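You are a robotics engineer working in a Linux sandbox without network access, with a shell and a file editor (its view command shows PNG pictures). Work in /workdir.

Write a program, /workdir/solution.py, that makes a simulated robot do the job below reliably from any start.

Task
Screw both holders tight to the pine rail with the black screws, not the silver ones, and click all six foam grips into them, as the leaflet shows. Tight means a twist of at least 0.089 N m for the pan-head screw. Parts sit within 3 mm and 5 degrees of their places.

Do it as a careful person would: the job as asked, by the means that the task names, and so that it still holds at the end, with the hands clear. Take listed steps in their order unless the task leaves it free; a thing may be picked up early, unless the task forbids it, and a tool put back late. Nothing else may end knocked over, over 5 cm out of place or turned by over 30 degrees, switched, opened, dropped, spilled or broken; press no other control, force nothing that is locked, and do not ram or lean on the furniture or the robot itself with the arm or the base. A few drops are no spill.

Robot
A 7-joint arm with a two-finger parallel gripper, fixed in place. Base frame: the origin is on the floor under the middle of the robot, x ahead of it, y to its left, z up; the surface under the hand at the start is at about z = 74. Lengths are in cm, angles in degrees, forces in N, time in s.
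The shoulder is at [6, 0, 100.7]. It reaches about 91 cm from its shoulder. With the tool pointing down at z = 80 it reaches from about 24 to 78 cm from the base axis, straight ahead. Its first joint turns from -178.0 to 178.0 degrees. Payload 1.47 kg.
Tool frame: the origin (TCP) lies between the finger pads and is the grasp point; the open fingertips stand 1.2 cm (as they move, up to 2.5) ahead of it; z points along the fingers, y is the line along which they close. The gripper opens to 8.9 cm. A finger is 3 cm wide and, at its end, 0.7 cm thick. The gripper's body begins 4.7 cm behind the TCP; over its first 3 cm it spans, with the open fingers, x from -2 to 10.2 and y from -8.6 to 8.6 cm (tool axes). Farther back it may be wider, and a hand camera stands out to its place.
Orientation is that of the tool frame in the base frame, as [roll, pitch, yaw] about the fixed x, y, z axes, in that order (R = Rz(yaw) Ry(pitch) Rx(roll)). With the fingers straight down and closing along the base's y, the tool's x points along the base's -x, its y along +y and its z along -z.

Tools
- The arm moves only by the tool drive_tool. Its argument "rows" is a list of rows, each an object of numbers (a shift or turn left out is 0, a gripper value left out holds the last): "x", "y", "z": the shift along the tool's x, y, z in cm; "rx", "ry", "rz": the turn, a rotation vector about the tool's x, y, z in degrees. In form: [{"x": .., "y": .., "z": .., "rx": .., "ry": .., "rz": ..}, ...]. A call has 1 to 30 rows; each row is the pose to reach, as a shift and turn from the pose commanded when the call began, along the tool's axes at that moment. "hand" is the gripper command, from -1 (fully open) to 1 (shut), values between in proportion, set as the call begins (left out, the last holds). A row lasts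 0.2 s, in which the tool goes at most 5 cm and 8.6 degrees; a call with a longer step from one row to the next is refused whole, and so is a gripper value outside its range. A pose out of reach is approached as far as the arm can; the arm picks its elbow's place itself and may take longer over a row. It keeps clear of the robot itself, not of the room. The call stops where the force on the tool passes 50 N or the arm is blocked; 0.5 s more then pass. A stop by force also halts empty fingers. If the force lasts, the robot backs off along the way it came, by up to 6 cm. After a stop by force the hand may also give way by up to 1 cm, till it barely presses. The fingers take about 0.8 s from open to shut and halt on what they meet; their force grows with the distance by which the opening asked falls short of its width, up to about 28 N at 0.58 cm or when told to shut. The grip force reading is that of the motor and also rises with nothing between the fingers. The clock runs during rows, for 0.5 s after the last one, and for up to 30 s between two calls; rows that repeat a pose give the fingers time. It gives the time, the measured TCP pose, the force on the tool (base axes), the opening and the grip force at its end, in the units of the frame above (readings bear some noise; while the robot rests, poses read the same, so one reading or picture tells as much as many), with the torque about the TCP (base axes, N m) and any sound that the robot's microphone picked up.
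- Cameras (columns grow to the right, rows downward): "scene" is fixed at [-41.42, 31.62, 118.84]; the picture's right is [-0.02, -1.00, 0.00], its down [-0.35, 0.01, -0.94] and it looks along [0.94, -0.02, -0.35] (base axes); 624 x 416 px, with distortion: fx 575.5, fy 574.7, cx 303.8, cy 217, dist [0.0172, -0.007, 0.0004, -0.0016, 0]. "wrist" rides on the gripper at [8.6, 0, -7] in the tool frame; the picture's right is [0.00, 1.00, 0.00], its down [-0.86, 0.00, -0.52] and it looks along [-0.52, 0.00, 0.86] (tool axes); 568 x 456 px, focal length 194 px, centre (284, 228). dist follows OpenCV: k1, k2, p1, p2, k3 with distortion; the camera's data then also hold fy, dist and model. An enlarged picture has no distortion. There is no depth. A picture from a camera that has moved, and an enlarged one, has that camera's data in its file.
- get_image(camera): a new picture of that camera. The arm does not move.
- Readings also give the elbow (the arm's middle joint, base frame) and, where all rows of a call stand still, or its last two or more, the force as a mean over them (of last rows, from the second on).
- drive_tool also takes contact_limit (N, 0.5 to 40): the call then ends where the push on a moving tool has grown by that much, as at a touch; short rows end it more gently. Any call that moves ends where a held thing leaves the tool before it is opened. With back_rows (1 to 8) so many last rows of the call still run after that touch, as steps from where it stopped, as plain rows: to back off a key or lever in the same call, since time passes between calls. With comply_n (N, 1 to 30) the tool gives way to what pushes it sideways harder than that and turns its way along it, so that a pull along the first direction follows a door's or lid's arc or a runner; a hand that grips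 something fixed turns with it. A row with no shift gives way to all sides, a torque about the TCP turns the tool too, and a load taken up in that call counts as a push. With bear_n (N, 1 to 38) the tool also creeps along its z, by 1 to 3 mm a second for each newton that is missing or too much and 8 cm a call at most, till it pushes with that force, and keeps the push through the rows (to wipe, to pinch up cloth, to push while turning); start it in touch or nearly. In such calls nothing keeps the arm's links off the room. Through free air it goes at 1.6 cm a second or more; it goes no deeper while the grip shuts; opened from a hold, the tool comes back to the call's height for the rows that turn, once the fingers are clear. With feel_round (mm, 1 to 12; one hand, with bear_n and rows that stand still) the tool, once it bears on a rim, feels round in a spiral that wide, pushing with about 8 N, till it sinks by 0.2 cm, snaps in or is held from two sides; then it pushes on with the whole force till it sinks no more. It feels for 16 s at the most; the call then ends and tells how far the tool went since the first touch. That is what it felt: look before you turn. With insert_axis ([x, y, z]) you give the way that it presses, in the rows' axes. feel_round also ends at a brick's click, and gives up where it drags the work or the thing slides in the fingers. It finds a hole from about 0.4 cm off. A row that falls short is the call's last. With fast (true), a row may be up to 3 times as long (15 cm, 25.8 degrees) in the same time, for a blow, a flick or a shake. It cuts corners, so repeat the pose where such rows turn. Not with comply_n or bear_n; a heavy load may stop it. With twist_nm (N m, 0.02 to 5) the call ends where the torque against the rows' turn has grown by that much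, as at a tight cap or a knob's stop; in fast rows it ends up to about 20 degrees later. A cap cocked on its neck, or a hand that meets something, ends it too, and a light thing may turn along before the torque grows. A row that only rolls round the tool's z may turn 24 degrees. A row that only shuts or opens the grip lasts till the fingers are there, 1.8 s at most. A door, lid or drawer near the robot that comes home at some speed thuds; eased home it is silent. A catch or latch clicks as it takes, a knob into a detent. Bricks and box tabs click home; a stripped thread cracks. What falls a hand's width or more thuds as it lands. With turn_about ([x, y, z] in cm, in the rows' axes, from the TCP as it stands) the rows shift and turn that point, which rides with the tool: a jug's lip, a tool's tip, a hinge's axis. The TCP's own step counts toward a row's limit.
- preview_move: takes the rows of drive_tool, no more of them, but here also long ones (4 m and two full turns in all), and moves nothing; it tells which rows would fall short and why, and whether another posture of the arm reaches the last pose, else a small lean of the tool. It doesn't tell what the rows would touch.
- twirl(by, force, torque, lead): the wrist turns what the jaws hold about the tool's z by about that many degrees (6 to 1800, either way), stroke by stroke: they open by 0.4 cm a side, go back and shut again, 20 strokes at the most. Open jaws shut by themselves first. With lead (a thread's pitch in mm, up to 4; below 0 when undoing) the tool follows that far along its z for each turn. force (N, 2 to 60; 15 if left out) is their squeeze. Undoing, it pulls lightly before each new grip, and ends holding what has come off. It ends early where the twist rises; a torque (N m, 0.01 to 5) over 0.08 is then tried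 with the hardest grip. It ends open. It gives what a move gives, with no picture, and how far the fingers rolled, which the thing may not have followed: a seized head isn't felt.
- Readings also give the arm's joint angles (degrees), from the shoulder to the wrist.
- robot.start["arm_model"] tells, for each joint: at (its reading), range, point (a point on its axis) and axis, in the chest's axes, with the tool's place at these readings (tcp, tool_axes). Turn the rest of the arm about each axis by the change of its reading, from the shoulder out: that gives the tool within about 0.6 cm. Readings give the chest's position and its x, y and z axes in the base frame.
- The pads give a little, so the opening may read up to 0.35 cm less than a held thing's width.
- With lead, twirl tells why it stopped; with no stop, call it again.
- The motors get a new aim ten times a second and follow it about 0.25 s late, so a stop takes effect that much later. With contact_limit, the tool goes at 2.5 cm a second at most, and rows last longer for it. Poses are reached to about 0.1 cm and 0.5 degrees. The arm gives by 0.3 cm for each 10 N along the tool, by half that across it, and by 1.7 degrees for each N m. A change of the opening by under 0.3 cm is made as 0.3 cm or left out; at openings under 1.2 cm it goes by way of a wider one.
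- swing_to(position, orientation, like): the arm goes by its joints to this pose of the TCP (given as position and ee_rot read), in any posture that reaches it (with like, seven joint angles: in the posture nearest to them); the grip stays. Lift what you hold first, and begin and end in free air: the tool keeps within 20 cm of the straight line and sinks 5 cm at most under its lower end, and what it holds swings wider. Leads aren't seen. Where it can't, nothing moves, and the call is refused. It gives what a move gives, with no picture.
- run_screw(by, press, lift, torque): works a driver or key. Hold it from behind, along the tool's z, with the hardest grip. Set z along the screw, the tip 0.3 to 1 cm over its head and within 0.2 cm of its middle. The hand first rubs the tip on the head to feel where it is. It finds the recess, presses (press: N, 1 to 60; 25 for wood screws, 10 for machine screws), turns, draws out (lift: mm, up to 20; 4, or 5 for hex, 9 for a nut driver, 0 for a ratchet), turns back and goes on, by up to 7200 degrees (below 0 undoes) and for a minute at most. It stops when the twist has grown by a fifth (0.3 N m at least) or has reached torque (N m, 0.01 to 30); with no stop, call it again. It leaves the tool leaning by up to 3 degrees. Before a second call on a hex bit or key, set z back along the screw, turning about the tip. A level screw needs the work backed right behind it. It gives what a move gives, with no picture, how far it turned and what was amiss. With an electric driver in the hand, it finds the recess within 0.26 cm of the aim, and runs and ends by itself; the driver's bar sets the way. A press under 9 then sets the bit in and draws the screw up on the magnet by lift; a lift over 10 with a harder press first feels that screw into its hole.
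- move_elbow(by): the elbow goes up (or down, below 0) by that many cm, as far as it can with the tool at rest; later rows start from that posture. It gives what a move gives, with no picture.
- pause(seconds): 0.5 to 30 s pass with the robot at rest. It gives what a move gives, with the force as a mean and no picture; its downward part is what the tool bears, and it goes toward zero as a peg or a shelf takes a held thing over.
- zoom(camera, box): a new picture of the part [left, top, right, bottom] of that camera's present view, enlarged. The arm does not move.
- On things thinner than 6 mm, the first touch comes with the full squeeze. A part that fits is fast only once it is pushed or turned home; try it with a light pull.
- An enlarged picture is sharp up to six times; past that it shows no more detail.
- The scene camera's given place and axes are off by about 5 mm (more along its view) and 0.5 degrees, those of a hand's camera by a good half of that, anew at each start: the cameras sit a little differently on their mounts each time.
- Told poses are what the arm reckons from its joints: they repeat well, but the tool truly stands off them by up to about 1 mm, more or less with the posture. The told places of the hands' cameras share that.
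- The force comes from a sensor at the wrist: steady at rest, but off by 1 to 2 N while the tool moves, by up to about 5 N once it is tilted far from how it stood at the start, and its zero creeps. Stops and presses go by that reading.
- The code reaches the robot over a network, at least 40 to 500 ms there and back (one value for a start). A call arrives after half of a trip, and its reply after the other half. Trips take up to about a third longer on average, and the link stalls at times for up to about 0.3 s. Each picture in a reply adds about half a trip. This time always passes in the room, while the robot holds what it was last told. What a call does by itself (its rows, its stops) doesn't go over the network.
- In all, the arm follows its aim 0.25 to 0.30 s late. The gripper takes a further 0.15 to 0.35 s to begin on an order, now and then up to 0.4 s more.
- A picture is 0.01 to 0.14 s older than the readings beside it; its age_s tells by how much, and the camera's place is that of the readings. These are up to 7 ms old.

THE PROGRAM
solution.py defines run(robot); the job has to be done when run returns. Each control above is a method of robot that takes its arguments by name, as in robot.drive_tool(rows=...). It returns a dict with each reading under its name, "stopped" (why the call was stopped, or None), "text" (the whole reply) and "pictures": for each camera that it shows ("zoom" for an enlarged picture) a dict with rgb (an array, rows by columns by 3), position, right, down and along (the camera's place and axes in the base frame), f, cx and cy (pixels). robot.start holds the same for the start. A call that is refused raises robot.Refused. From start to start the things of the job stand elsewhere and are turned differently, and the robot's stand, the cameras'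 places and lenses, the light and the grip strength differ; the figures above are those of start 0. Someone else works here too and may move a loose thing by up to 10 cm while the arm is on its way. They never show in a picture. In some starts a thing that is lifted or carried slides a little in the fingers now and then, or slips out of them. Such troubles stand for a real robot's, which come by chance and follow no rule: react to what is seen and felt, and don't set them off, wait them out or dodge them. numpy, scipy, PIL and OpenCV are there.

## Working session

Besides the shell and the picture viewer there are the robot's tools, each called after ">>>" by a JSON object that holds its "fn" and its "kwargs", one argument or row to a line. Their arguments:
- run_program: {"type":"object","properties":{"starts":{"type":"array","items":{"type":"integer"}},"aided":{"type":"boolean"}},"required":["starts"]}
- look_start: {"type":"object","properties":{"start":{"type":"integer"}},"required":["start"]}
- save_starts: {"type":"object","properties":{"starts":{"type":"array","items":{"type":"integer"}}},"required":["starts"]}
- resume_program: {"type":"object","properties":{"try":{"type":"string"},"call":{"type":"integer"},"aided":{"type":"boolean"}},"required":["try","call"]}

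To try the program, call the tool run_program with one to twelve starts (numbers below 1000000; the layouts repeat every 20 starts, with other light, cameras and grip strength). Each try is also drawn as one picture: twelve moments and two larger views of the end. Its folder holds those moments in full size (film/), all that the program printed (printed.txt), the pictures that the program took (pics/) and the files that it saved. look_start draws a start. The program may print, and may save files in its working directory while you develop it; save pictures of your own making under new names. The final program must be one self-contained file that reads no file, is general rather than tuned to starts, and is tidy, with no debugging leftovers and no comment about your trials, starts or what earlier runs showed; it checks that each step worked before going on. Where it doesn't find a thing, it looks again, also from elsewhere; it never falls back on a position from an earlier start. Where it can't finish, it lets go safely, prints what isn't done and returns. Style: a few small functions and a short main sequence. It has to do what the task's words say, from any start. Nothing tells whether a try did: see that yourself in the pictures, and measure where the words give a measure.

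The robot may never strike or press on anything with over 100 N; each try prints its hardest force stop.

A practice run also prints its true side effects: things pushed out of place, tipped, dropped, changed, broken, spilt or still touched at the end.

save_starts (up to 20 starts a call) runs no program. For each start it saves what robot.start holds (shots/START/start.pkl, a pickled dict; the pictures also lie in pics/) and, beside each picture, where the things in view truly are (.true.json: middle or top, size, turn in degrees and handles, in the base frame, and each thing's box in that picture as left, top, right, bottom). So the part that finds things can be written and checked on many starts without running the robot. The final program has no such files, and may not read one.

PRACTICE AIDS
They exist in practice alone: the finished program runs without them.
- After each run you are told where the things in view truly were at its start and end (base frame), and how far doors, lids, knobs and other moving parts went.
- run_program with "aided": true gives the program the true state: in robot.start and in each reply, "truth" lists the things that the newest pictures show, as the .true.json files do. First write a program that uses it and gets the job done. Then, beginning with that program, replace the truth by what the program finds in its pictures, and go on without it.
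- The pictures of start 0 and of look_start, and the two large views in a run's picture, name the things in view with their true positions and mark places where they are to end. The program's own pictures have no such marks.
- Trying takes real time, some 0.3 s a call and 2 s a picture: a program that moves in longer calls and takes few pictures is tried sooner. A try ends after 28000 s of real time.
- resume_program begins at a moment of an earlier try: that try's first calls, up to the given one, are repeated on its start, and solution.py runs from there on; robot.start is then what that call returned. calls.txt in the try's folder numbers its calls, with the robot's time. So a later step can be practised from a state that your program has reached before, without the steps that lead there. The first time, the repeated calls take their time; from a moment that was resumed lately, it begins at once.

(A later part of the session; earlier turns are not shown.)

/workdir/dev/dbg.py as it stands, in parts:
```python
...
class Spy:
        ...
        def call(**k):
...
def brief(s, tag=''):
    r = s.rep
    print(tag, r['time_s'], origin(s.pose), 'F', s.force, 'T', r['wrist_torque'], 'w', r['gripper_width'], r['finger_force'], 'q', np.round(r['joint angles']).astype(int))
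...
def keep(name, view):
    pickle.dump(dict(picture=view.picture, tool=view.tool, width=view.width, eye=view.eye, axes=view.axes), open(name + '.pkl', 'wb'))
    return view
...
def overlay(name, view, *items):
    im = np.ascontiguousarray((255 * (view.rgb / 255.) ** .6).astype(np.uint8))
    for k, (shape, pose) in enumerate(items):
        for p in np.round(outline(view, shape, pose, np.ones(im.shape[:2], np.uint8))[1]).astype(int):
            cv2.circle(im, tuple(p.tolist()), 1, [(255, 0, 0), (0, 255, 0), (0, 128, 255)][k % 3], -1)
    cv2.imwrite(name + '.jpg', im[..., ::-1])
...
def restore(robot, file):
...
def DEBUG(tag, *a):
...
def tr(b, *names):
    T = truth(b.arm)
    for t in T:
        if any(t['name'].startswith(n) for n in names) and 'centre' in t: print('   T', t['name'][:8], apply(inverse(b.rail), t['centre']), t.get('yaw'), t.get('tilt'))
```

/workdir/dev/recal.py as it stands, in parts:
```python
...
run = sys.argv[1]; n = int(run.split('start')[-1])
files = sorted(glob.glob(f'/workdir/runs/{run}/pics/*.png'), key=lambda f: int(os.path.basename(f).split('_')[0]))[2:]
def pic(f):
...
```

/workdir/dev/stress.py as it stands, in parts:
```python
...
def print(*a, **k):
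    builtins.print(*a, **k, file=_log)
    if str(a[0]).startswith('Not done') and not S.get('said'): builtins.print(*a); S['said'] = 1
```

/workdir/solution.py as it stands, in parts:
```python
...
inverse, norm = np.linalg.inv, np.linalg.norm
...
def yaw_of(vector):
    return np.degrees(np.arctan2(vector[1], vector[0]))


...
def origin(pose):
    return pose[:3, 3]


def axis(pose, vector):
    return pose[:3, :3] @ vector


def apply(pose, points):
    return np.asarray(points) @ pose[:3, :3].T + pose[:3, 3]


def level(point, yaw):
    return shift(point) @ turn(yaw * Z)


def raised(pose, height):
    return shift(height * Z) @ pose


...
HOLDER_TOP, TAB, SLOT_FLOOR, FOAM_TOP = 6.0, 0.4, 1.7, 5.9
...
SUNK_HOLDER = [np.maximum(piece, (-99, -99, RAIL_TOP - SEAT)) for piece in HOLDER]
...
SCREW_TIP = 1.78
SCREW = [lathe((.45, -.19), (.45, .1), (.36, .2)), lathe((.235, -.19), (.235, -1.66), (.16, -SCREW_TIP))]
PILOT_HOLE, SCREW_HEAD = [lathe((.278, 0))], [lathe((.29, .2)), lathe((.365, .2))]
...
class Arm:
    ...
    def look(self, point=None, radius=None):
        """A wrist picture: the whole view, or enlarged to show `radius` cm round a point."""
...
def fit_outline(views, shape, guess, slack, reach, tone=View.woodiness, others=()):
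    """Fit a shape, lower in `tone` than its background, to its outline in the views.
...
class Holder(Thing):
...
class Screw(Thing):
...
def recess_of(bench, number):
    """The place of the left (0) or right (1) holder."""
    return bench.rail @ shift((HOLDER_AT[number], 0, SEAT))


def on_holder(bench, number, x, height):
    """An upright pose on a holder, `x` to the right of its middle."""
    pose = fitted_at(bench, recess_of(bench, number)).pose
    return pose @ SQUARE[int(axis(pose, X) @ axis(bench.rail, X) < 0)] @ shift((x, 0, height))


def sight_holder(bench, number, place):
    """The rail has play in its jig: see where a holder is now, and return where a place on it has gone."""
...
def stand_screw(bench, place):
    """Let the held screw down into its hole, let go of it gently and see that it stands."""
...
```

```bash
cd /workdir && cat src/d_vision.py; cat dev/dbg.py
```

```text
# ---------------------------------------------------------------- pictures


class View:
    """A picture and its camera. `mount` corrects the told camera: shifts and turns in its own axes."""

    def __init__(self, picture, mount, tool, width):
        self.picture, self.tool, self.width = picture, tool, width
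        told = np.array([picture['right'], picture['down'], picture['along']])
        self.eye = picture['position'] + mount[:3] @ told
        self.axes = turn(mount[3:])[:3, :3].T @ told
        self.f, self.middle = picture['f'], np.array([picture['cx'], picture['cy']]) - 0.5
        self.rgb = picture['rgb']

    def pixels(self, points):
        seen = (points - self.eye) @ self.axes.T
        return seen[..., :2] / np.maximum(seen[..., 2:], 0.5) * self.f + self.middle

    def before_lens(self, points):
        """The part of a convex piece that lies in front of the camera."""
        depths = (points - self.eye) @ self.axes[2:].T - 0.5
        front, back = np.flatnonzero(depths > 0), np.flatnonzero(depths <= 0)[:, None]
        cuts = (points[back] * depths[front] - points[front] * depths[back]) / (depths[front] - depths[back])
        return np.vstack([points[front], *cuts])

    def mask(self, shape, pose, grow=0):
        mask = np.zeros(self.rgb.shape[:2], np.uint8)
        for piece in shape:
            points = self.before_lens(apply(pose, piece))
            if len(points):
                cv2.fillConvexPoly(mask, cv2.convexHull(np.int32(self.pixels(points) * 8)), 1, shift=3)
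        return cv2.dilate(mask, np.ones((2 * grow + 1,) * 2, np.uint8))

    def clear(self, things=()):
        """1 where neither the hand nor one of the things is seen."""
        hand = hand_shape(self.width), self.tool
        masks = [self.mask(shape, pose, round(1 + self.f / 200)) for shape, pose in (hand, *things)]
        return np.pad(1 - np.max(masks, 0)[2:-2, 2:-2], 2)

    def grey(self):
        return cv2.GaussianBlur(self.rgb.mean(2, dtype=np.float32), (0, 0), 0.8)

    def lightness(self):
        return np.log(self.grey() + 15) / 3

    def logs(self):
        return np.log(cv2.GaussianBlur(np.float32(self.rgb), (0, 0), 1.0) + 8).transpose(2, 0, 1)

    def woodiness(self):
        """High on wood, lit or shaded; low on black and grey things."""
        red, _, blue = self.logs()
        return red - 0.65 * blue

    def dullness(self):
        """Low on orange things only."""
        red, green, _ = self.logs()
        return np.minimum(green - red, -0.3)

    def specks(self):
        """Low on small dark things."""
        size = round(0.04 * self.f) | 1
        return -cv2.morphologyEx(self.woodiness(), cv2.MORPH_BLACKHAT, np.ones((size, size)))

    def paper_edges(self):
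        """Low where paper begins beyond wood."""
        red, _, blue = self.logs()
        return cv2.filter2D(red - blue, -1, np.float32([[0.25]] * 4 + [[0]] * 7 + [[-0.25]] * 4))


def sample(image, pixels):
    return cv2.remap(image, np.float32(pixels), None, cv2.INTER_LINEAR)


def grid(pose, half_x, half_y, step):
    """Points on the xy plane of a pose; rows run along y, columns along x."""
    xs, ys = (np.arange(-round(half / step), round(half / step) + 1) * step for half in (half_x, half_y))
    return apply(pose, xs[None, :, None] * X + ys[:, None, None] * Y)


def stencil(yaw, step, frames):
    """A filter of nested rectangles, each given as half its length, half its width and the weight of its mean."""
    x, y, _ = grid(turn(-yaw * Z), *[norm(frames[-1][:2])] * 2, step).transpose(2, 0, 1)
    insides = [np.clip(np.minimum(a - abs(x), b - abs(y)) / step + 0.5, 0, 1) for a, b, _ in frames]
    rings = np.diff([0 * x] + insides, axis=0)
    return np.float32(sum(ring / ring.sum() * weight for ring, (_, _, weight) in zip(rings, frames)))


def find_jig(view):
    """The rail's frame, from the dark jig round the light rail, and how well that matches."""
    points = grid(shift([*view.eye[:2], BENCH_HEIGHT + 2]), 70, 70, 0.5)
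    pixels = view.pixels(points)
    seen = sample(view.clear(), pixels)
    dark = cv2.morphologyEx(np.log(sample(view.grey(), pixels) + 8) * seen, cv2.MORPH_BLACKHAT, np.ones((11, 11)))
    dark = np.where(seen, np.minimum(dark / 0.6, 1), 0.5)
    frames = (22.5, 3.5, -1), (24.2, 4.7, 0), (26.2, 6.3, 1), (27.2, 7.5, 0), (29, 9, -0.5)
    scores = np.array([cv2.filter2D(dark, -1, stencil(yaw, 0.5, frames)) for yaw in range(180)])
    yaw, row, column = np.unravel_index(scores.argmax(), scores.shape)
    middle = points[row, column] - 2 * Z
    return level(middle, yaw if heading(yaw + 90) @ middle > 0 else yaw + 180), scores.max()


def outline(view, shape, pose, clear):
    """Visible points on a shape's outline: in the shape's frame, in pixels, and their outward normals."""
    found = []
    for piece in shape:
        corners = view.pixels(apply(pose, piece))
        ring = cv2.convexHull(np.float32(corners), returnPoints=False)[:, 0]
        ring = np.r_[ring, ring[0]]
        sides = np.diff(corners[ring], axis=0)
        lengths = norm(sides, axis=1) + 1e-9
        places = np.interp(np.arange(1, lengths.sum() - .1, 3), np.r_[0, lengths.cumsum()], np.arange(len(ring)))
        side, part = places.astype(int), places[:, None] % 1
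        normals = sides[side, ::-1] * (1, -1) / lengths[side, None]
        found.append(np.c_[piece[ring[side]] * (1 - part) + piece[ring[side + 1]] * part, normals])
    points, normals = np.hsplit(np.vstack(found + [np.zeros((1, 5))]), [3])
    pixels = view.pixels(apply(pose, points))
    keep = sample(clear & ~view.mask(shape, pose), [pixels + 2.5 * normals])[0] & sample(clear, [pixels])[0] > 0
    return points[keep], pixels[keep], normals[keep]


def slide_outline(view, pieces, pose, reach, sign, tone=View.lightness):
    """The level shift, within `reach`, that lays the pieces' outlines on edges, and how well it does (up to 1).

    `sign` is 1 for pieces lower in `tone` than their background, -1 for higher ones, and 0 for either.
    """
    shifts = np.float32(grid(np.eye(4), reach, reach, 0.02))
    slopes = 60 * np.dstack(np.gradient(tone(view))[::-1])
    score = np.zeros(shifts.shape[:2])
    for piece in pieces:
        points, _, normals = outline(view, [piece], pose, view.clear())
        for point, (x, y) in zip(apply(pose, points), normals):
            out, along = np.tanh(sample(slopes, view.pixels(point + shifts)) @ [[x, y], [y, -x]]).transpose(2, 0, 1)
            score += (sign * out if sign else abs(out) - abs(along)) / max(len(points), 12) / len(pieces)
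    return shifts[np.unravel_index(score.argmax(), score.shape)], score.max()


def find_steps(image, pixels, normals, reach):
    """Along each normal, where the image rises most steeply, and how steeply."""
    along = np.arange(-np.ceil(reach) - 1, np.ceil(reach) + 1.1, 0.5)
    lines = pixels[:, None] + along[None, :, None] * normals[:, None]
    profile = sum(sample(image, lines + k * normals[:, None, ::-1] * (1, -1)) for k in (-1.2, 0, 1.2)) / 3
    slope, along = (profile[:, 2:] - profile[:, :-2]), along[1:-1]
    best = (slope * np.exp(-0.5 * (along / reach) ** 2))[:, 1:-1].argmax(1) + 1
    before, peak, after = (slope[np.arange(len(best)), best + k] for k in (-1, 0, 1))
    return along[best] + np.clip(0.25 * (after - before) / np.maximum(2 * peak - before - after, 1e-6), -.5, .5), peak


def fit_outline(views, shape, guess, slack, reach, tone=View.woodiness, others=()):
    """Fit a shape, lower in `tone` than its background, to its outline in the views.

    `slack` tells how far the guess may be off (shifts and turns; z is up, y the way the fingers close), `reach`
    how far to look for the outline. Returns the pose and the share of the outline that was found there.
    """
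    frame = level(origin(guess), facing(views[0].tool))

    def posed(change):
        return frame @ shift(change[:3] * slack[:3]) @ turn(change[3:] * slack[3:]) @ inverse(frame) @ guess

    def misses(change):
        pose = posed(change)
        return np.concatenate([((view.pixels(apply(pose, points)) - marks) * normals).sum(1)
                               for view, points, marks, normals in edges])

    layers = [(view, view.clear(others), tone(view), view.grey()) for view in views]
    change, share = np.zeros(6), 0.0
    for part in (1, 1, 0.5, 0.25, 0.1, 0):
        edges, spreads, count = [], [], 0
        for view, clear, toned, grey in layers:
            points, pixels, normals = outline(view, shape, posed(change), clear)
            if len(points):
                span = max(2.5, part * reach * view.f / norm(origin(guess) - view.eye))
                by_grey = part == 0 and tone is View.woodiness
                offsets, slopes = find_steps(grey if by_grey else toned, pixels, normals, span)
                sharp = slopes > (1.2 if by_grey else 0.025)
                edges.append((view, points[sharp], (pixels + offsets[:, None] * normals)[sharp], normals[sharp]))
                spreads += [span / 3] * sharp.sum()
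                count += len(points)
        if len(spreads) < 8:
            return guess, 0.0
        for _ in range(3):
            miss = misses(change)
            slopes = np.array([(misses(change + 1e-3 * step) - miss) * 1e3 for step in np.eye(6)])
            weighted = slopes / (np.square(spreads) + miss ** 2) / 8
            change = change - np.linalg.solve(weighted @ slopes.T + np.eye(6), weighted @ miss + change)
        share = (np.abs(misses(change)) < 1.5).sum() / count
    return posed(change), share


def notch_match(views, pose):
    """How well the sides of a foam grip at this pose show its notch, slit and eye (up to 1)."""
    x, z = np.meshgrid(np.arange(-1, 1.01, 0.05), np.arange(-1.85, 1.86, 0.05))
    cut = (np.hypot(x, z + 0.73) < 0.53) | ((abs(x) < np.maximum(0.6 * (z - 0.85), 0.1)) & (z > -0.73))
    matches = [0]
    for view in views:
        eye = apply(inverse(pose), view.eye)
        if abs(eye[1]) > 0.25 * norm(eye):
            face = np.dstack([x, np.full_like(x, 1.4 * np.sign(eye[1])), z])
            tone = np.log(sample(view.grey(), view.pixels(apply(pose, face))) + 8)
            marks = np.minimum(abs(tone - np.median(tone)), 0.25)
            matches.append(np.cov(marks.ravel(), cut.ravel())[0, 1] / (marks.std() * cut.std() + 1e-3))
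    return sum(matches) / len(views)




import pickle, time, os
np.set_printoptions(precision=2, suppress=True, linewidth=170)
TRACE = open('trace.txt', 'w', buffering=1)
class Spy:
    seen = {}
    def __init__(s, robot): s.r, s.start, s.Refused, s.calls, s.truth, s.t = robot, robot.start, robot.Refused, 0, robot.start.get('truth', []), 0
    def __getattr__(s, name):
        def call(**k):
            s.calls += 1
            rep = getattr(s.r, name)(**k)
            if rep.get('pictures'): s.truth = rep.get('truth', []); s.seen = dict(s.seen); s.seen[s.calls] = s.truth; s.seen = {k: v for k, v in s.seen.items() if k > s.calls - 45}
            s.t = rep.get('time_s', s.t)
            if 'position' in rep: TRACE.write(f"{s.calls} {name[:5]} {s.t} n{len(k.get('rows', []))} h{k.get('hand', '')!s:.5} c{k.get('contact_limit', '')} p{rep['position']} F{rep['force']} w{rep['gripper_width']} f{rep['finger_force']} {(rep.get('stopped') or '')[:50]}\n")
            for l in rep.get('text', '').split('\n'):
                if l.startswith('heard') and 'heard' not in QUIET: print('   ', s.calls, l)
            if rep.get('stopped') and not (k.get('contact_limit') and 'push' in rep['stopped'] + 'push' and 'left' not in rep['stopped']): print('   ', s.calls, 'STOPPED', rep['stopped'][:150])
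            return rep
        return call
_init, _note = Arm.__init__, Arm.note
def _i(s, robot): _init(s, robot if isinstance(robot, Spy) else Spy(robot))
def _n(s, reply):
    s.rep = reply
    return _note(s, reply)
Arm.__init__, Arm.note = _i, _n
_look = Arm.look
def _l(s, *a):
    s.last = _look(s, *a)
    return s.last
Arm.look = _l
def brief(s, tag=''):
    r = s.rep
    print(tag, r['time_s'], origin(s.pose), 'F', s.force, 'T', r['wrist_torque'], 'w', r['gripper_width'], r['finger_force'], 'q', np.round(r['joint angles']).astype(int))
Arm.brief = brief
def keep(name, view):
    pickle.dump(dict(picture=view.picture, tool=view.tool, width=view.width, eye=view.eye, axes=view.axes), open(name + '.pkl', 'wb'))
    return view
def truth(a, name=None):
    t = a.robot.get_image(camera='wrist').get('truth', [])
    return [x for x in t if name is None or name in x['name']]
def scene_zoom(a, point, k=6):
    v = View(a.robot.get_image(camera='scene')['pictures']['scene'], np.zeros(6), a.pose, a.width)
    size = np.array([624, 416]); h = size / k / 2
    m = np.clip(v.pixels(np.array(point)), h, size - h)
    a.robot.zoom(camera='scene', box=np.r_[m - h, m + h].round().astype(int).tolist())
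def overlay(name, view, *items):
    im = np.ascontiguousarray((255 * (view.rgb / 255.) ** .6).astype(np.uint8))
    for k, (shape, pose) in enumerate(items):
        for p in np.round(outline(view, shape, pose, np.ones(im.shape[:2], np.uint8))[1]).astype(int):
            cv2.circle(im, tuple(p.tolist()), 1, [(255, 0, 0), (0, 255, 0), (0, 128, 255)][k % 3], -1)
    cv2.imwrite(name + '.jpg', im[..., ::-1])
TRUE = dict(Holder=('three-s', 3), Foam=('foam', 0), Screw=('pan-head', -.79), Driver=('electric cross screwdriver', 15.3), Leaflet=('leaflet', 0))
def true_error(bench, part, pose):
    name, z = TRUE[type(part).__name__]
    c = apply(pose, z * Z)
    ts = [t for t in bench.arm.robot.truth if t['name'].startswith(name) and 'yaw' in t]
    if not ts: return ''
    t = min(ts, key=lambda t: norm(t['centre'] - c))
    return f"err {axis(inverse(bench.rail), c - t['centre'])} tilt {t['tilt']} yaw {wrap(t['yaw'] - yaw_of(axis(bench.rail, X)), 180):.0f}"
def state(bench):
    d = {k: v for k, v in vars(bench).items() if k not in ('arm', 'loose', 'fitted', 'held')}
    st = {k: bench.arm.robot.start[k] for k in ('arm_model', 'chest position')}
    return dict(d=d, st=st, mount=bench.arm.mount, held=bench.loose.index(bench.held) if bench.held in bench.loose else None,
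                **{k: [(type(p).__name__, vars(p)) for p in getattr(bench, k)] for k in ('loose', 'fitted')})
def restore(robot, file):
    s = pickle.load(open(file, 'rb')); s = s[3 if len(s) > 3 else 1] if isinstance(s, tuple) else s
    st = dict(robot.drive_tool(rows=[{}])); st.update(s['st']); st['pictures'] = robot.get_image(camera='wrist')['pictures']
    robot.start = st
    b = Bench(Arm(robot)); b.arm.mount = s['mount']; vars(b).update(s['d']); vars(b).pop('mistakes', 0)
    for k in ('loose', 'fitted'):
        for n, v in s[k]:
            p = globals()[n](v['pose']); vars(p).update(v); getattr(b, k).append(p)
    b.held = None if s['held'] is None else b.loose[s['held']]
    return b
def DEBUG(tag, *a):
    if tag == 'travel':
        arm, goal, q = a
        if abs(arm.joints - q).max() > 50 or gap(arm.pose, goal) > .4: print('  travel off', arm.robot.calls, round(gap(arm.pose, goal), 2), arm.joints.round(), q.round())
    elif tag == 'survey':
        b, found, views = a
        if b.stand is not None or 1: pickle.dump(([(v.picture, v.tool, v.width) for v in views], state(b), b.arm.robot.seen), open(f'survey{b.arm.robot.calls:04d}.pkl', 'wb')); b.arm.robot.seen = {}
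        print('survey', b.arm.robot.calls, *[k.name[:6] + ' ' + ' '.join('%d,%d' % tuple(origin(inverse(b.rail) @ p.pose)[:2].round()) for p in v) + ';' for k, v in found.items()])
    elif tag == 'fit':
        b, part, pose, share, views = a
        n = b.arm.robot.calls
        for k, v in enumerate(views):
            overlay(f'fit{n:04d}_{k}', v, (part.shape, part.pose), (part.shape, pose))
            if KEEP: keep(f'fit{n:04d}_{k}', v)
        if KEEP: pickle.dump((type(part).__name__, part.pose, pose, state(b)), open(f'pose{n:04d}.pkl', 'wb'))
        d = inverse(part.pose) @ pose
        if 'fit' not in QUIET or share < .5: print('  fit', n, part.name[:6], len(views) if b.held is not part else 'H', round(share, 2), origin(d), turn_of(d).round(), true_error(b, part, pose))
    elif tag == 'stage':
        b = a[0]
        print('STAGE', *a[1:], 'call', b.arm.robot.calls, 'time', b.arm.robot.t, 'cpu', round(time.process_time()))
        pickle.dump(state(b), open(f'stage{b.arm.robot.calls}.pkl', 'wb'))
    elif tag == 'tip':
        b, place = a
        p = b.arm.pose @ inverse(b.grasp)
        overlay(f'tip{b.arm.robot.calls:04d}', keep(f'tip{b.arm.robot.calls:04d}', b.arm.look(origin(p) + Z, 3)), (BIT, p), (SCREW, place))
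    elif tag == 'slide':
        b, shape, pose, off, match = a
        n = b.arm.robot.calls; name = ('tip' if shape is BIT else 'head' if shape is SCREW_HEAD else 'hole') + f'{n:04d}'
        overlay(name, b.arm.last, (shape, pose), (shape, shift(off) @ pose))
        if KEEP: keep(name, b.arm.last); pickle.dump(pose, open('p' + name + '.pkl', 'wb'))
        if 'slide' not in QUIET or match < .33 or norm(off) > .25: print(' ', name, off[:2], round(match, 2))
    elif tag == 'inhand':
        b, place = a
        print('  inhand', true_error(b, b.held, b.arm.pose @ inverse(b.grasp)), b.span)
    elif tag == 'foam':
        b, place = a
        overlay(f'foam{b.arm.robot.calls:04d}', b.arm.look(origin(place) + 2 * Z, 4), (FOAM, place))
        print('  foam', true_error(b, Foam(place), place))
    elif tag not in QUIET: print(' ', tag, *[np.round(x, 2) if isinstance(x, (float, np.floating)) else x for x in a])
QUIET = ['hole']
KEEP = True
SCORES = []
def tr(b, *names):
    T = truth(b.arm)
    for t in T:
        if any(t['name'].startswith(n) for n in names) and 'centre' in t: print('   T', t['name'][:8], apply(inverse(b.rail), t['centre']), t.get('yaw'), t.get('tilt'))
```

```bash
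cd /workdir && awk '$2>560 && $2<760' runs/136_start226/calls.txt | awk '{printf "%s:%s:%s  ", $1,$2,substr($4,1,1)}'; echo; cat runs/136_start226/pics/007_wrist.json | head -c 600
```

```text
293:560.5:d  294:562.9:d  295:565.5:d  296:568.2:d  297:569.8:d  298:573.5:d  299:574.0:z  300:576.9:d  301:578.4:s  302:579.9:p  303:580.3:z  304:584.9:d  305:590.7:d  306:592.1:d  307:592.6:z  308:594.1:d  309:595.7:d  310:598.5:d  311:601.1:d  312:602.7:d  313:607.6:d  314:608.1:z  315:608.8:z  316:612.3:d  317:613.7:d  318:614.9:d  319:617.6:d  320:619.4:d  321:621.2:d  322:623.4:d  323:625.6:d  324:627.3:d  325:627.8:z  326:629.7:d  327:633.5:d  328:635.1:d  329:636.7:s  330:638.1:p  331:638.6:z  332:641.4:d  333:642.9:d  334:644.5:s  335:645.9:p  336:646.4:z  337:650.8:d  338:654.4:d  339:655.9:d  340:656.4:z  341:657.9:d  342:659.3:d  343:662.1:d  344:664.7:d  345:666.3:d  346:672.9:d  347:674.2:d  348:674.7:z  349:675.4:z  350:678.9:d  351:680.4:d  352:681.6:d  353:684.1:d  354:686.7:d  355:689.5:d  356:691.3:d  357:694.1:d  358:696.0:d  359:698.4:d  360:700.8:d  361:703.4:d  362:705.5:d  363:708.4:d  364:710.2:d  365:711.8:d  366:713.6:d  367:716.1:d  368:718.2:d  369:721.1:d  370:723.1:d  371:726.3:d  372:728.1:d  373:729.7:d  374:731.5:d  375:734.0:d  376:736.2:d  377:739.4:d  378:741.4:d  379:743.4:d  380:745.2:d  381:748.5:d  382:750.0:s  383:751.4:p  384:751.9:z  385:752.6:z  386:755.3:d  387:756.7:d  388:757.2:z  389:757.9:z  
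{"position": [51.7, 26.58, 118.08], "right": [0.7032, -0.7111, 0.004], "down": [-0.6842, -0.675, 0.2763], "along": [-0.1939, -0.197, -0.961], "f": 193.6, "cx": 284.0, "cy": 228.0, "age_s": 0.029}
```

```bash
cd /workdir && python -c "
import cv2, numpy as np
ims=[cv2.imread(f'runs/136_start226/pics/{n}_zoom.png') for n in (340,348,349,314,315,325)]
ims=[(255*(i/255.)**.6).astype('uint8') for i in ims]
cv2.imwrite('tmp/a.png', np.vstack([np.hstack(ims[:3]),np.hstack(ims[3:])]))"
```

```text
[ WARN:0@0.006] global loadsave.cpp:275 findDecoder imread_('runs/136_start226/pics/340_zoom.png'): can't open/read file: check file path/integrity
[ WARN:0@0.014] global loadsave.cpp:275 findDecoder imread_('runs/136_start226/pics/349_zoom.png'): can't open/read file: check file path/integrity
[ WARN:0@0.014] global loadsave.cpp:275 findDecoder imread_('runs/136_start226/pics/314_zoom.png'): can't open/read file: check file path/integrity
[ WARN:0@0.020] global loadsave.cpp:275 findDecoder imread_('runs/136_start226/pics/325_zoom.png'): can't open/read file: check file path/integrity
Traceback (most recent call last):
  File "<string>", line 4, in <module>
    ims=[(255*(i/255.)**.6).astype('uint8') for i in ims]
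               ~^~~~~
TypeError: unsupported operand type(s) for /: 'NoneType' and 'float'
```

View /workdir/tmp/a.png

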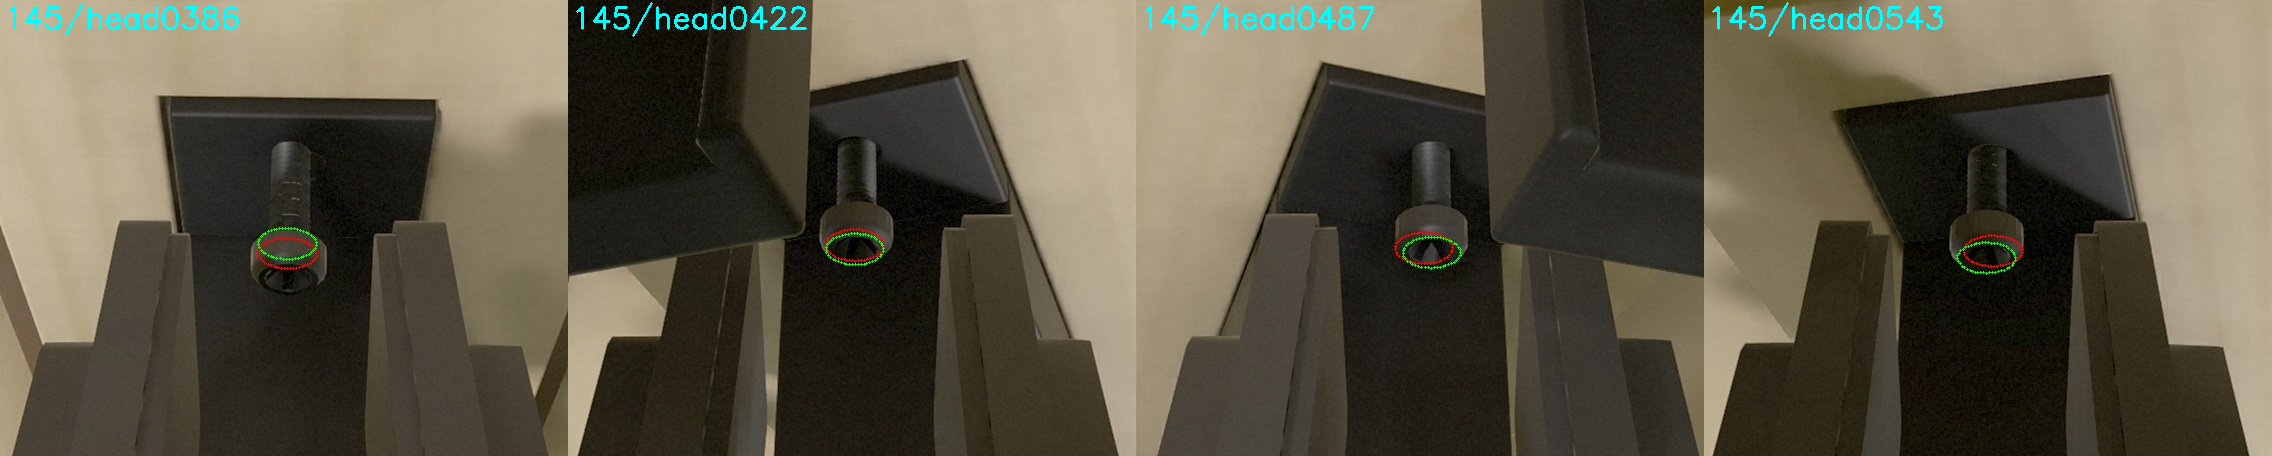

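```bash
cd /workdir && cat > tmp/homes.py <<'E'
import glob, re, collections
import numpy as np
C = collections.Counter(); rows = []
for f in sorted(glob.glob('runs/1[1-3]*_start*/log.txt')):
    L = open(f).read().split('\n')
    cur = None; homes = []
    for i, l in enumerate(L):
        m = re.match(r'\s+fit \d+ (\w+) +H', l)
        if m: cur = m.group(1); homes = []
        m = re.match(r'\s+home (\d+) \[(.*)\] (.*)', l)
        if m and cur == 'screw': homes.append((int(m.group(1)), [float(x) for x in m.group(2).split()], float(m.group(3))))
        if homes and (l.startswith('  bed') or l.startswith('Trouble')):
            st = next((x for x in L[i:] if x.startswith('STAGE')), '').split()[2:4]
            rows.append((f, st, homes, l.startswith('  bed'))); homes = []; cur = None
print(len(rows))
for key in sorted(set(tuple(r[1]) for r in rows)):
    R = [r for r in rows if tuple(r[1]) == key]
    print(key, len(R), sorted(collections.Counter(len(r[2]) for r in R).items()), 'fail', sum(not r[3] for r in R))
    ok = np.array([r[2][-1][1] for r in R if r[3] and len(r[2]) > 1])
    if len(ok): print('    mean offset at success after a miss', ok.mean(0).round(3))
for r in rows:
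    if not r[3]: print(r[0], r[1], [h[2] for h in r[2]])
E
python tmp/homes.py
```

```text
115
() 5 [(1, 5)] fail 5
('0', '-9.3') 24 [(1, 18), (2, 3), (3, 1), (4, 2)] fail 1
    mean offset at success after a miss [-0.003  0.022]
('0', '9.3') 29 [(1, 21), (2, 2), (3, 6)] fail 5
    mean offset at success after a miss [-0.024 -0.018]
('1', '-9.3') 31 [(1, 24), (2, 4), (4, 1), (9, 1), (10, 1)] fail 7
    mean offset at success after a miss [-0.046  0.064]
('1', '9.3') 26 [(1, 22), (2, 3), (4, 1)] fail 4
    mean offset at success after a miss [ 0.042 -0.06 ]
runs/110_start67/log.txt ['0', '9.3'] [0.57, 0.56, 0.2]
runs/110_start72/log.txt ['1', '-9.3'] [0.05]
runs/110_start73/log.txt ['1', '-9.3'] [0.09]
runs/116_start77/log.txt [] [0.49]
runs/116_start77/log.txt [] [0.02]
runs/116_start78/log.txt ['1', '-9.3'] [0.18, -0.22]
runs/116_start83/log.txt ['0', '9.3'] [0.05]
runs/116_start84/log.txt ['1', '-9.3'] [0.11]
runs/116_start84/log.txt ['1', '9.3'] [0.01]
runs/116_start86/log.txt ['0', '9.3'] [0.21, 0.57, 0.03]
runs/116_start86/log.txt ['1', '-9.3'] [0.14]
runs/121_start83/log.txt ['1', '-9.3'] [0.3, -0.13]
runs/121_start89/log.txt ['0', '9.3'] [0.04]
runs/121_start90/log.txt ['1', '9.3'] [-0.03]
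runs/121_start91/log.txt ['1', '9.3'] [0.02]
runs/121_start93/log.txt ['0', '9.3'] [0.19, 0.54, 0.03]
runs/121_start95/log.txt ['1', '-9.3'] [0.08]
runs/121_start95/log.txt ['1', '9.3'] [0.05]
runs/121_start98/log.txt ['0', '-9.3'] [0.04]
runs/121_start98/log.txt [] [-0.08]
runs/121_start98/log.txt [] [-0.06]
runs/121_start98/log.txt [] [0.12]
```

```bash
cd /workdir && ls runs/136_start226/pics | grep png | awk -F_ '$1>290 && $1<400' | tr '\n' ' '; grep -n -E "zoom|get_image" runs/136_start226/calls.txt | awk '{print $1}' | cut -d: -f1 | head -12 | tr '\n' ' '; ls runs/136_start226/pics | grep png | head -14 | tr '\n' ' '
```

```text
291_zoom.png 300_zoom.png 301_zoom.png 315_zoom.png 322_zoom.png 326_zoom.png 330_zoom.png 344_zoom.png 348_zoom.png 353_zoom.png 360_zoom.png 361_zoom.png 372_zoom.png 378_zoom.png 383_zoom.png 388_zoom.png 396_zoom.png 397_zoom.png 4 6 11 12 13 14 16 18 19 22 23 26 000_scene.png 000_wrist.png 005_wrist.png 007_wrist.png 013_zoom.png 015_zoom.png 016_zoom.png 017_zoom.png 020_zoom.png 022_zoom.png 023_zoom.png 027_zoom.png 028_zoom.png 032_zoom.png 
```

```bash
cd /workdir && cat > dev/pics.py <<'E'
# pics.py RUN cols call... : montage of the pictures taken at these calls
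import sys, glob, cv2, numpy as np
run, cols, calls = sys.argv[1], int(sys.argv[2]), [int(c) for c in sys.argv[3:]]
shots = [int(l.split()[0]) for l in open(f'/workdir/runs/{run}/calls.txt') if 'zoom' in l or 'get_image' in l]
files = sorted(glob.glob(f'/workdir/runs/{run}/pics/*.png'), key=lambda f: int(f.split('/')[-1].split('_')[0]))[2:]
print(len(shots), len(files))
ims = []
for c in calls:
    im = (255 * (cv2.imread(files[shots.index(c)]) / 255.) ** .6).astype('uint8'); im = cv2.resize(im, (568, 456))
    ims.append(cv2.putText(im, str(c), (5, 25), 0, 0.9, (255, 255, 0), 2))
ims += [0 * ims[0]] * (-len(ims) % cols)
cv2.imwrite('/workdir/tmp/a.png', np.vstack([np.hstack(ims[k:k + cols]) for k in range(0, len(ims), cols)]))
E
python dev/pics.py 136_start226 3 340 348 349 307 314 315
```

```text
261 261
```

View /workdir/tmp/a.png

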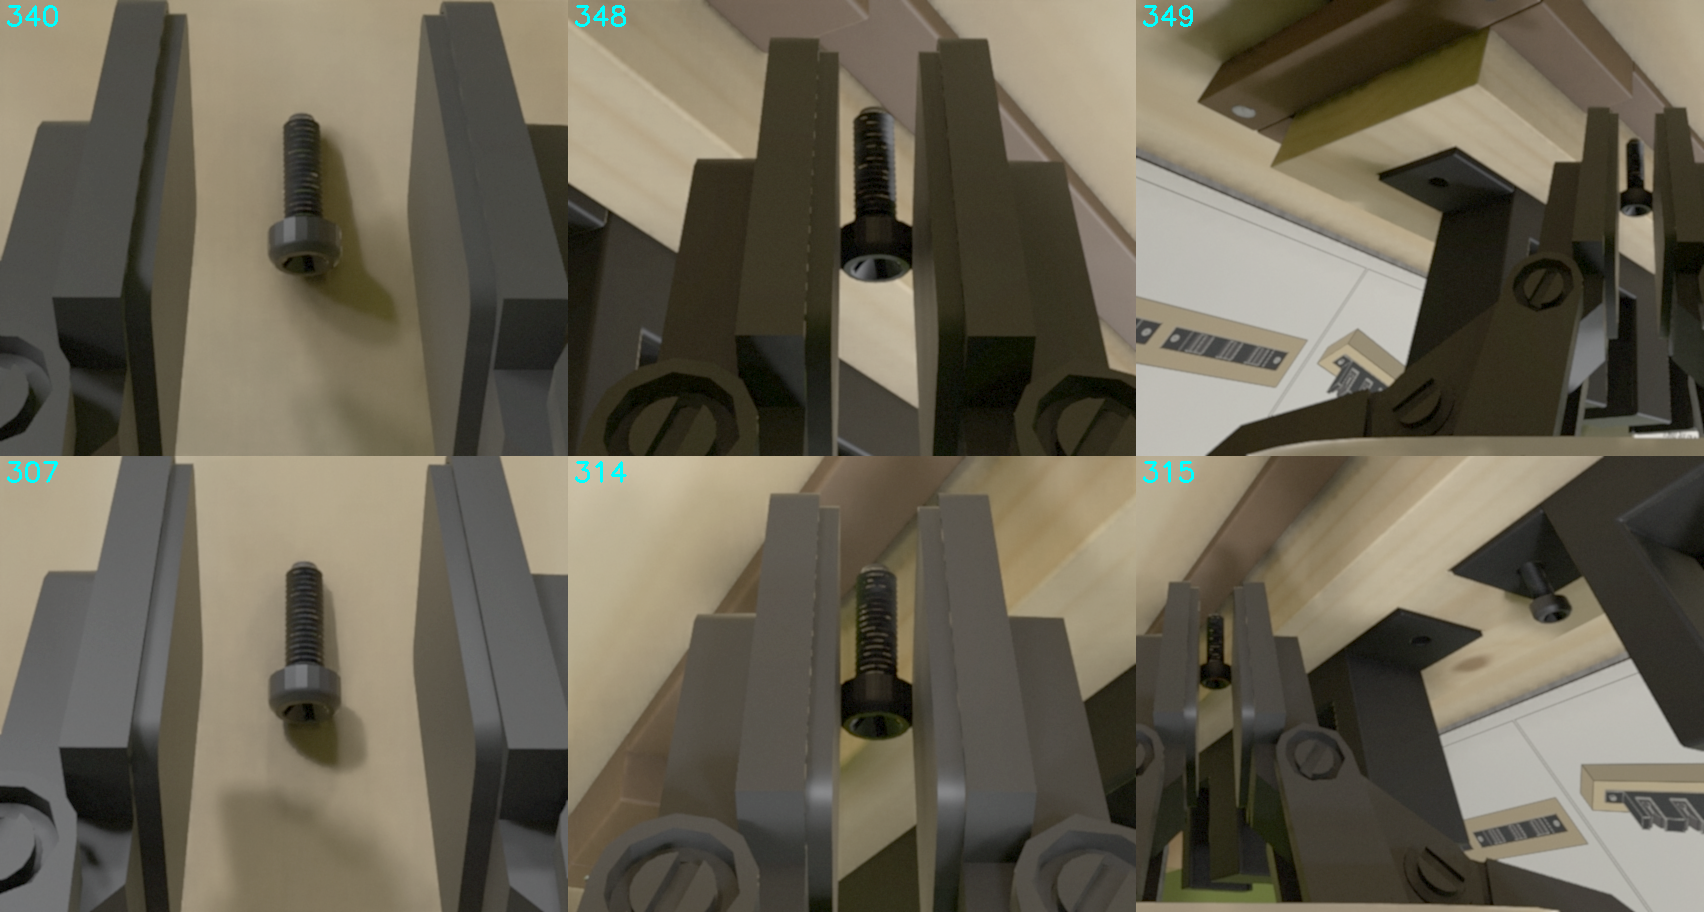

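```bash
cd /workdir && cat dev/mk.sh; cat > tmp/x226.py <<'E'

_attempt = attempt
def attempt(bench, step, *d):
    if step.__name__ in ('drive_screw', 'fit_foam', 'secure_foams', 'withdraw'): return True
    try: step(bench, *d)
    except Trouble as t: print('T', t); tr(bench, 'pan'); return False
    return True
_lih = look_in_hand
def look_in_hand(b, *a):
    DEBUG('stage', b, 'inhand')
    _lih(b, *a)
E
dev/mk.sh tmp/x226.py; tail -22 solution.py | head -12
```

```text
#!/bin/bash
cd /workdir && cat src/*.py dev/dbg.py tmp/quiet.py $1 > solution.py && cd tmp && python -c "
import sys; sys.path.insert(0,'/workdir'); import solution"
def tr(b, *names):
    T = truth(b.arm)
    for t in T:
        if any(t['name'].startswith(n) for n in names) and 'centre' in t: print('   T', t['name'][:8], apply(inverse(b.rail), t['centre']), t.get('yaw'), t.get('tilt'))
import builtins, io
_log = open('log.txt', 'w', buffering=1); _seen = []
def print(*a, **k):
    builtins.print(*a, **k, file=_log)
    t = ' '.join(map(str, a))
    if any(w in t for w in ('Trouble', 'Not done', 'STOPPED', 'thud', 'crack', 'Done', '!!')) and t[:8] + str(len(t) * (t[0] != 'N')) not in _seen[-1:]:
        builtins.print(t[:110]); _seen.append(t[:8] + str(len(t) * (t[0] != 'N')))
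```

>>> {"fn": "run_program", "kwargs": {
  "starts": [226],
  "aided": true
}}

```text
start 226: the program ran to its end; ended at 201 s after 116 calls; force stops 0; side effects: none; picture: runs/137_start226/film.png
truly, at the start (base frame, cm): three-slot holder middle [27.6, 30.6, 77.0], turned -43.0 degrees; three-slot holder middle [48.3, 11.6, 77.0], turned -43.0 degrees; foam grip middle [24.7, 71.6, 75.3], turned -5.0 degrees; foam grip middle [29.8, 53.8, 75.3], turned -174.0 degrees; foam grip middle [19.0, 50.4, 75.3], turned -108.0 degrees; foam grip middle [58.3, 63.3, 75.3], turned -128.0 degrees; foam grip middle [5.4, 46.3, 75.3], turned -19.0 degrees; foam grip middle [39.9, 27.2, 75.3], turned -47.0 degrees; pan-head screw middle [35.7, 10.6, 74.3], turned -31.0 degrees; pan-head screw middle [42.3, 5.8, 74.3], turned 113.0 degrees; pan-head screw middle [56.1, -1.5, 74.3], turned 146.0 degrees; boxed screw middle [16.2, 41.4, 74.7], turned -147.0 degrees; boxed screw middle [14.3, 39.4, 74.7], turned 85.0 degrees; screw carton middle [13.6, 41.5, 74.8], turned -41.0 degrees; boxed screw middle [13.1, 43.7, 74.7], turned -88.0 degrees; boxed screw middle [11.4, 42.0, 74.7], turned -102.0 degrees
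truly, at the end (base frame, cm): three-slot holder middle [44.4, 36.2, 80.5], turned -45.0 degrees; three-slot holder middle [41.9, 11.2, 77.0], turned -45.0 degrees; foam grip middle [24.7, 71.6, 75.3], turned -5.0 degrees; foam grip middle [29.8, 53.8, 75.3], turned -174.0 degrees; foam grip middle [19.0, 50.4, 75.3], turned -108.0 degrees; foam grip middle [58.3, 63.3, 75.3], turned -128.0 degrees; foam grip middle [5.4, 46.3, 75.3], turned -19.0 degrees; foam grip middle [39.9, 27.2, 75.3], turned -47.0 degrees; pan-head screw middle [59.4, 1.4, 74.3], turned -158.0 degrees; pan-head screw middle [35.7, 10.6, 74.3], turned -31.0 degrees; pan-head screw middle [42.3, 5.8, 74.3], turned 113.0 degrees; pan-head screw middle [56.1, -1.5, 74.3], turned 146.0 degrees; rack top rail middle [52.5, 28.1, 75.9], turned -45.0 degrees; screw block middle [65.6, -6.2, 75.1], turned -45.0 degrees; tool block middle [77.5, 2.2, 77.5], turned -49.0 degrees; electric cross screwdriver middle [77.5, 2.2, 89.9], turned -49.0 degrees
truly, parts that move: way bar (green end pushed in: it drives in; red: o slides from -5 (shut) to 5 (open) mm: 5 at the start, 5 to 5 on the way, 5 at the end; electric cross screwdriver shaft turns from 0 (shut) to 360 (open) degrees: 0 at the start, 0 to 0 on the way, 0 at the end
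Not done: seat holder 1
```

```bash
cd /workdir && ls runs/137_start226/stage*; tail -5 runs/137_start226/log.txt; cat > tmp/r.py <<'E'

def run(robot):
    b = restore(robot, '/workdir/runs/137_start226/' + sorted(f for f in os.listdir('/workdir/runs/137_start226') if f.startswith('stage'))[0]); a = b.arm
    g = Screw.fitting[0]
    p = a.pose @ inverse(g)
    v = a.look(apply(p, Screw.middle), 2.2); keep('v', v)
    for t in a.robot.truth:
        if t['name'].startswith('pan'): print({k: t[k] for k in t if k != 'box'})
    print('nominal', apply(p, -.79 * Z), axis(p, Z), a.width, a.squeeze)
    for slack in (Screw.gripped, (.02, .03, .25, 3, 10, 0), (.1, .03, .25, 3, 20, 0)):
        q, share = fit_outline([v], SCREW, p, np.array(slack), 0.6)
        print(share, apply(q, -.79 * Z), axis(q, Z)); overlay(f'o{slack[4]}', v, (SCREW, p), (SCREW, q))
E
cat src/*.py dev/dbg.py tmp/r.py > solution.py
```

```text
runs/137_start226/stage105.pkl
runs/137_start226/stage74.pkl
runs/137_start226/stage91.pkl
Not done: fit foam 0 5.2
Not done: fit foam 1 -5.2
Not done: fit foam 1 0.0
Not done: fit foam 1 5.2
Not done: secure foams
```

>>> {"fn": "resume_program", "kwargs": {
  "try": "136_start226",
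  "call": 347,
  "aided": true
}}

```text
start 226: the program ran to its end; ended at 677 s after 3 calls; force stops 0; side effects: hr screw4 is still touched; picture: runs/138_start226/film.png
truly, at the start (base frame, cm): three-slot holder middle [27.6, 30.6, 77.0], turned -43.0 degrees; three-slot holder middle [48.3, 11.6, 77.0], turned -43.0 degrees; foam grip middle [24.7, 71.6, 75.3], turned -5.0 degrees; foam grip middle [29.8, 53.8, 75.3], turned -174.0 degrees; foam grip middle [19.0, 50.4, 75.3], turned -108.0 degrees; foam grip middle [58.3, 63.3, 75.3], turned -128.0 degrees; foam grip middle [5.4, 46.3, 75.3], turned -19.0 degrees; foam grip middle [39.9, 27.2, 75.3], turned -47.0 degrees; pan-head screw middle [35.7, 10.6, 74.3], turned -31.0 degrees; pan-head screw middle [42.3, 5.8, 74.3], turned 113.0 degrees; pan-head screw middle [56.1, -1.5, 74.3], turned 146.0 degrees; boxed screw middle [16.2, 41.4, 74.7], turned -147.0 degrees; boxed screw middle [14.3, 39.4, 74.7], turned 85.0 degrees; screw carton middle [13.6, 41.5, 74.8], turned -41.0 degrees; boxed screw middle [13.1, 43.7, 74.7], turned -88.0 degrees; boxed screw middle [11.4, 42.0, 74.7], turned -102.0 degrees
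truly, at the end (base frame, cm): three-slot holder middle [44.4, 36.2, 80.5], turned -45.0 degrees; three-slot holder middle [60.6, 19.9, 80.5], turned -45.0 degrees; foam grip middle [24.7, 71.6, 75.3], turned -5.0 degrees; foam grip middle [29.8, 53.8, 75.3], turned -174.0 degrees; foam grip middle [19.0, 50.4, 75.3], turned -108.0 degrees; foam grip middle [58.3, 63.3, 75.3], turned -128.0 degrees; foam grip middle [5.4, 46.3, 75.3], turned -19.0 degrees; foam grip middle [39.9, 27.2, 75.3], turned -47.0 degrees; pan-head screw middle [54.1, 26.5, 78.5], turned 173.0 degrees; pan-head screw middle [37.8, 42.8, 78.5], turned 154.0 degrees; pan-head screw middle [61.9, 8.1, 79.7], turned -60.0 degrees; screw block middle [65.6, -6.2, 75.1], turned -45.0 degrees; tool block middle [77.5, 2.2, 77.5], turned -49.0 degrees; electric cross screwdriver middle [77.5, 2.2, 89.9], turned -49.0 degrees; rack top rail middle [52.5, 28.0, 75.9], turned -45.0 degrees; leaflet middle [75.5, 41.6, 87.3], turned -48.0 degrees
truly, parts that move: way bar (green end pushed in: it drives in; red: o slides from -5 (shut) to 5 (open) mm: 5 at the start, 5 to 5 on the way, 5 at the end; electric cross screwdriver shaft turns from 0 (shut) to 360 (open) degrees: 0 at the start, 0 to 0 on the way, 0 at the end
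{'name': 'pan-head screw', 'centre': [37.8, 42.8, 78.5], 'size': [0.9, 0.9, 2.0], 'yaw': 154.0, 'tilt': 0, 'foot_top_z': [77.5, 79.5]}
{'name': 'pan-head screw', 'centre': [51.0, 29.6, 78.5], 'size': [0.9, 0.9, 2.0], 'yaw': -51.0, 'tilt': 0, 'foot_top_z': [77.5, 79.5]}
{'name': 'pan-head screw', 'centre': [61.9, 8.1, 79.7], 'size': [0.9, 0.9, 2.0], 'yaw': -60.0, 'tilt': 1, 'foot_top_z': [78.7, 80.8]}
nominal [62.    8.07 79.7 ] [0.   0.01 1.  ] 0.87 27.3
0.9545454545454546 [61.99  8.04 79.71] [-0.01  0.02  1.  ]
0.9454545454545454 [61.98  8.06 79.7 ] [-0.  0.  1.]
0.9345794392523364 [62.    8.01 79.73] [-0. -0.  1.]
```

```bash
cd /workdir && cat > tmp/r.py <<'E'

def run(robot):
    b = restore(robot, '/workdir/runs/137_start226/stage105.pkl'); a = b.arm
    b.loose = [p for p in b.loose if not isinstance(p, (Holder, Screw))]
    b.grasp, b.span = Screw.fitting[0], 0.9
    b.held = Screw(a.pose @ inverse(b.grasp)); b.loose.append(b.held)
    h = Holder(recess_of(b, 1)); h.shape = SUNK_HOLDER; b.fitted.append(h)
    look_in_hand(b)
    place = level(origin(on_holder(b, 1, 9.3, SCREW_TIP)), yaw_of(axis(a.pose @ inverse(Screw.fitting[0]), X)))
    print(origin(place))
    place = sight_holder(b, 1, place)
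    print(origin(place))
    overlay('hole', a.last, (PILOT_HOLE, raised(place, TAB - SCREW_TIP)))
    global lower
    _lower = lower
    def lower(*x):
        r = _lower(*x); a.brief('low'); tr(b, 'pan') if 0 else None
        overlay(f'low{a.robot.calls}', a.look(origin(place) - Z, 2), (PILOT_HOLE, raised(place, TAB - SCREW_TIP)), (SCREW, a.pose @ inverse(b.grasp)))
        print([(t['centre'], t['tilt']) for t in a.robot.truth if t['name'].startswith('pan') and norm(t['centre'] - origin(place)) < 4])
        return r
    stand_screw(b, place)
E
cat src/*.py dev/dbg.py tmp/r.py > solution.py
```

```text
(no output)
```

>>> {"fn": "resume_program", "kwargs": {
  "try": "136_start226",
  "call": 347,
  "aided": true
}}

```text
start 226: the program ran to its end; ended at 703 s after 18 calls; force stops 0; side effects: none; picture: runs/139_start226/film.png
truly, at the start (base frame, cm): three-slot holder middle [27.6, 30.6, 77.0], turned -43.0 degrees; three-slot holder middle [48.3, 11.6, 77.0], turned -43.0 degrees; foam grip middle [24.7, 71.6, 75.3], turned -5.0 degrees; foam grip middle [29.8, 53.8, 75.3], turned -174.0 degrees; foam grip middle [19.0, 50.4, 75.3], turned -108.0 degrees; foam grip middle [58.3, 63.3, 75.3], turned -128.0 degrees; foam grip middle [5.4, 46.3, 75.3], turned -19.0 degrees; foam grip middle [39.9, 27.2, 75.3], turned -47.0 degrees; pan-head screw middle [35.7, 10.6, 74.3], turned -31.0 degrees; pan-head screw middle [42.3, 5.8, 74.3], turned 113.0 degrees; pan-head screw middle [56.1, -1.5, 74.3], turned 146.0 degrees; boxed screw middle [16.2, 41.4, 74.7], turned -147.0 degrees; boxed screw middle [14.3, 39.4, 74.7], turned 85.0 degrees; screw carton middle [13.6, 41.5, 74.8], turned -41.0 degrees; boxed screw middle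 [13.1, 43.7, 74.7], turned -88.0 degrees; boxed screw middle [11.4, 42.0, 74.7], turned -102.0 degrees
truly, at the end (base frame, cm): three-slot holder middle [44.3, 36.1, 80.5], turned -45.0 degrees; three-slot holder middle [60.6, 19.9, 80.5], turned -45.0 degrees; foam grip middle [24.7, 71.6, 75.3], turned -5.0 degrees; foam grip middle [29.8, 53.8, 75.3], turned -174.0 degrees; foam grip middle [19.0, 50.4, 75.3], turned -108.0 degrees; foam grip middle [58.3, 63.3, 75.3], turned -128.0 degrees; foam grip middle [5.4, 46.3, 75.3], turned -19.0 degrees; foam grip middle [39.9, 27.2, 75.3], turned -47.0 degrees; pan-head screw middle [54.0, 26.5, 78.5], turned 173.0 degrees; pan-head screw middle [37.8, 42.7, 78.5], turned 154.0 degrees; pan-head screw middle [67.2, 13.3, 78.5], turned -60.0 degrees; tool block middle [77.5, 2.2, 77.5], turned -49.0 degrees; screw block middle [65.6, -6.2, 75.1], turned -45.0 degrees; rack top rail middle [52.5, 28.0, 75.9], turned -45.0 degrees; leaflet middle [75.5, 41.6, 87.3], turned -48.0 degrees
  fit 1 screw H 0.96 [-0.01  0.03 -0.  ] [-0.  1. -0.] err [0.1  0.02 0.  ] tilt 1 yaw -15
[67.27 13.43 79.23]
  fit 2 holder 1 0.86 [ 0.11 -0.17  0.  ] [ 0.  0. -0.] err [ 0.1  -0.04 -0.05] tilt 0 yaw -0
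[67.22 13.23 79.23]
low 686.3 [67.71 11.55 80.82] F [ 0.6  0.4 -0.1] T [0.0, 0.05, 0.04] w 0.87 27.5 q [ 12  44 -11  80  30  64  63]
[([67.2, 13.3, 78.5], 0)]
  home 0 [0.03 0.  ] -0.04
  bed 0 80.82 [0.1  0.51 0.09]
  bed 1 80.82 [-0.05  0.19  0.11]
  bed 2 80.82 [-1.72 -0.09  3.43]
  bed 3 80.81 [-1.79 -0.14  3.56]
  bed 4 80.82 [1.55 1.22 2.72]
  bed 5 80.81 [1.03 0.31 3.11]
  head0016 [-0.06  0.14] 0.31
```

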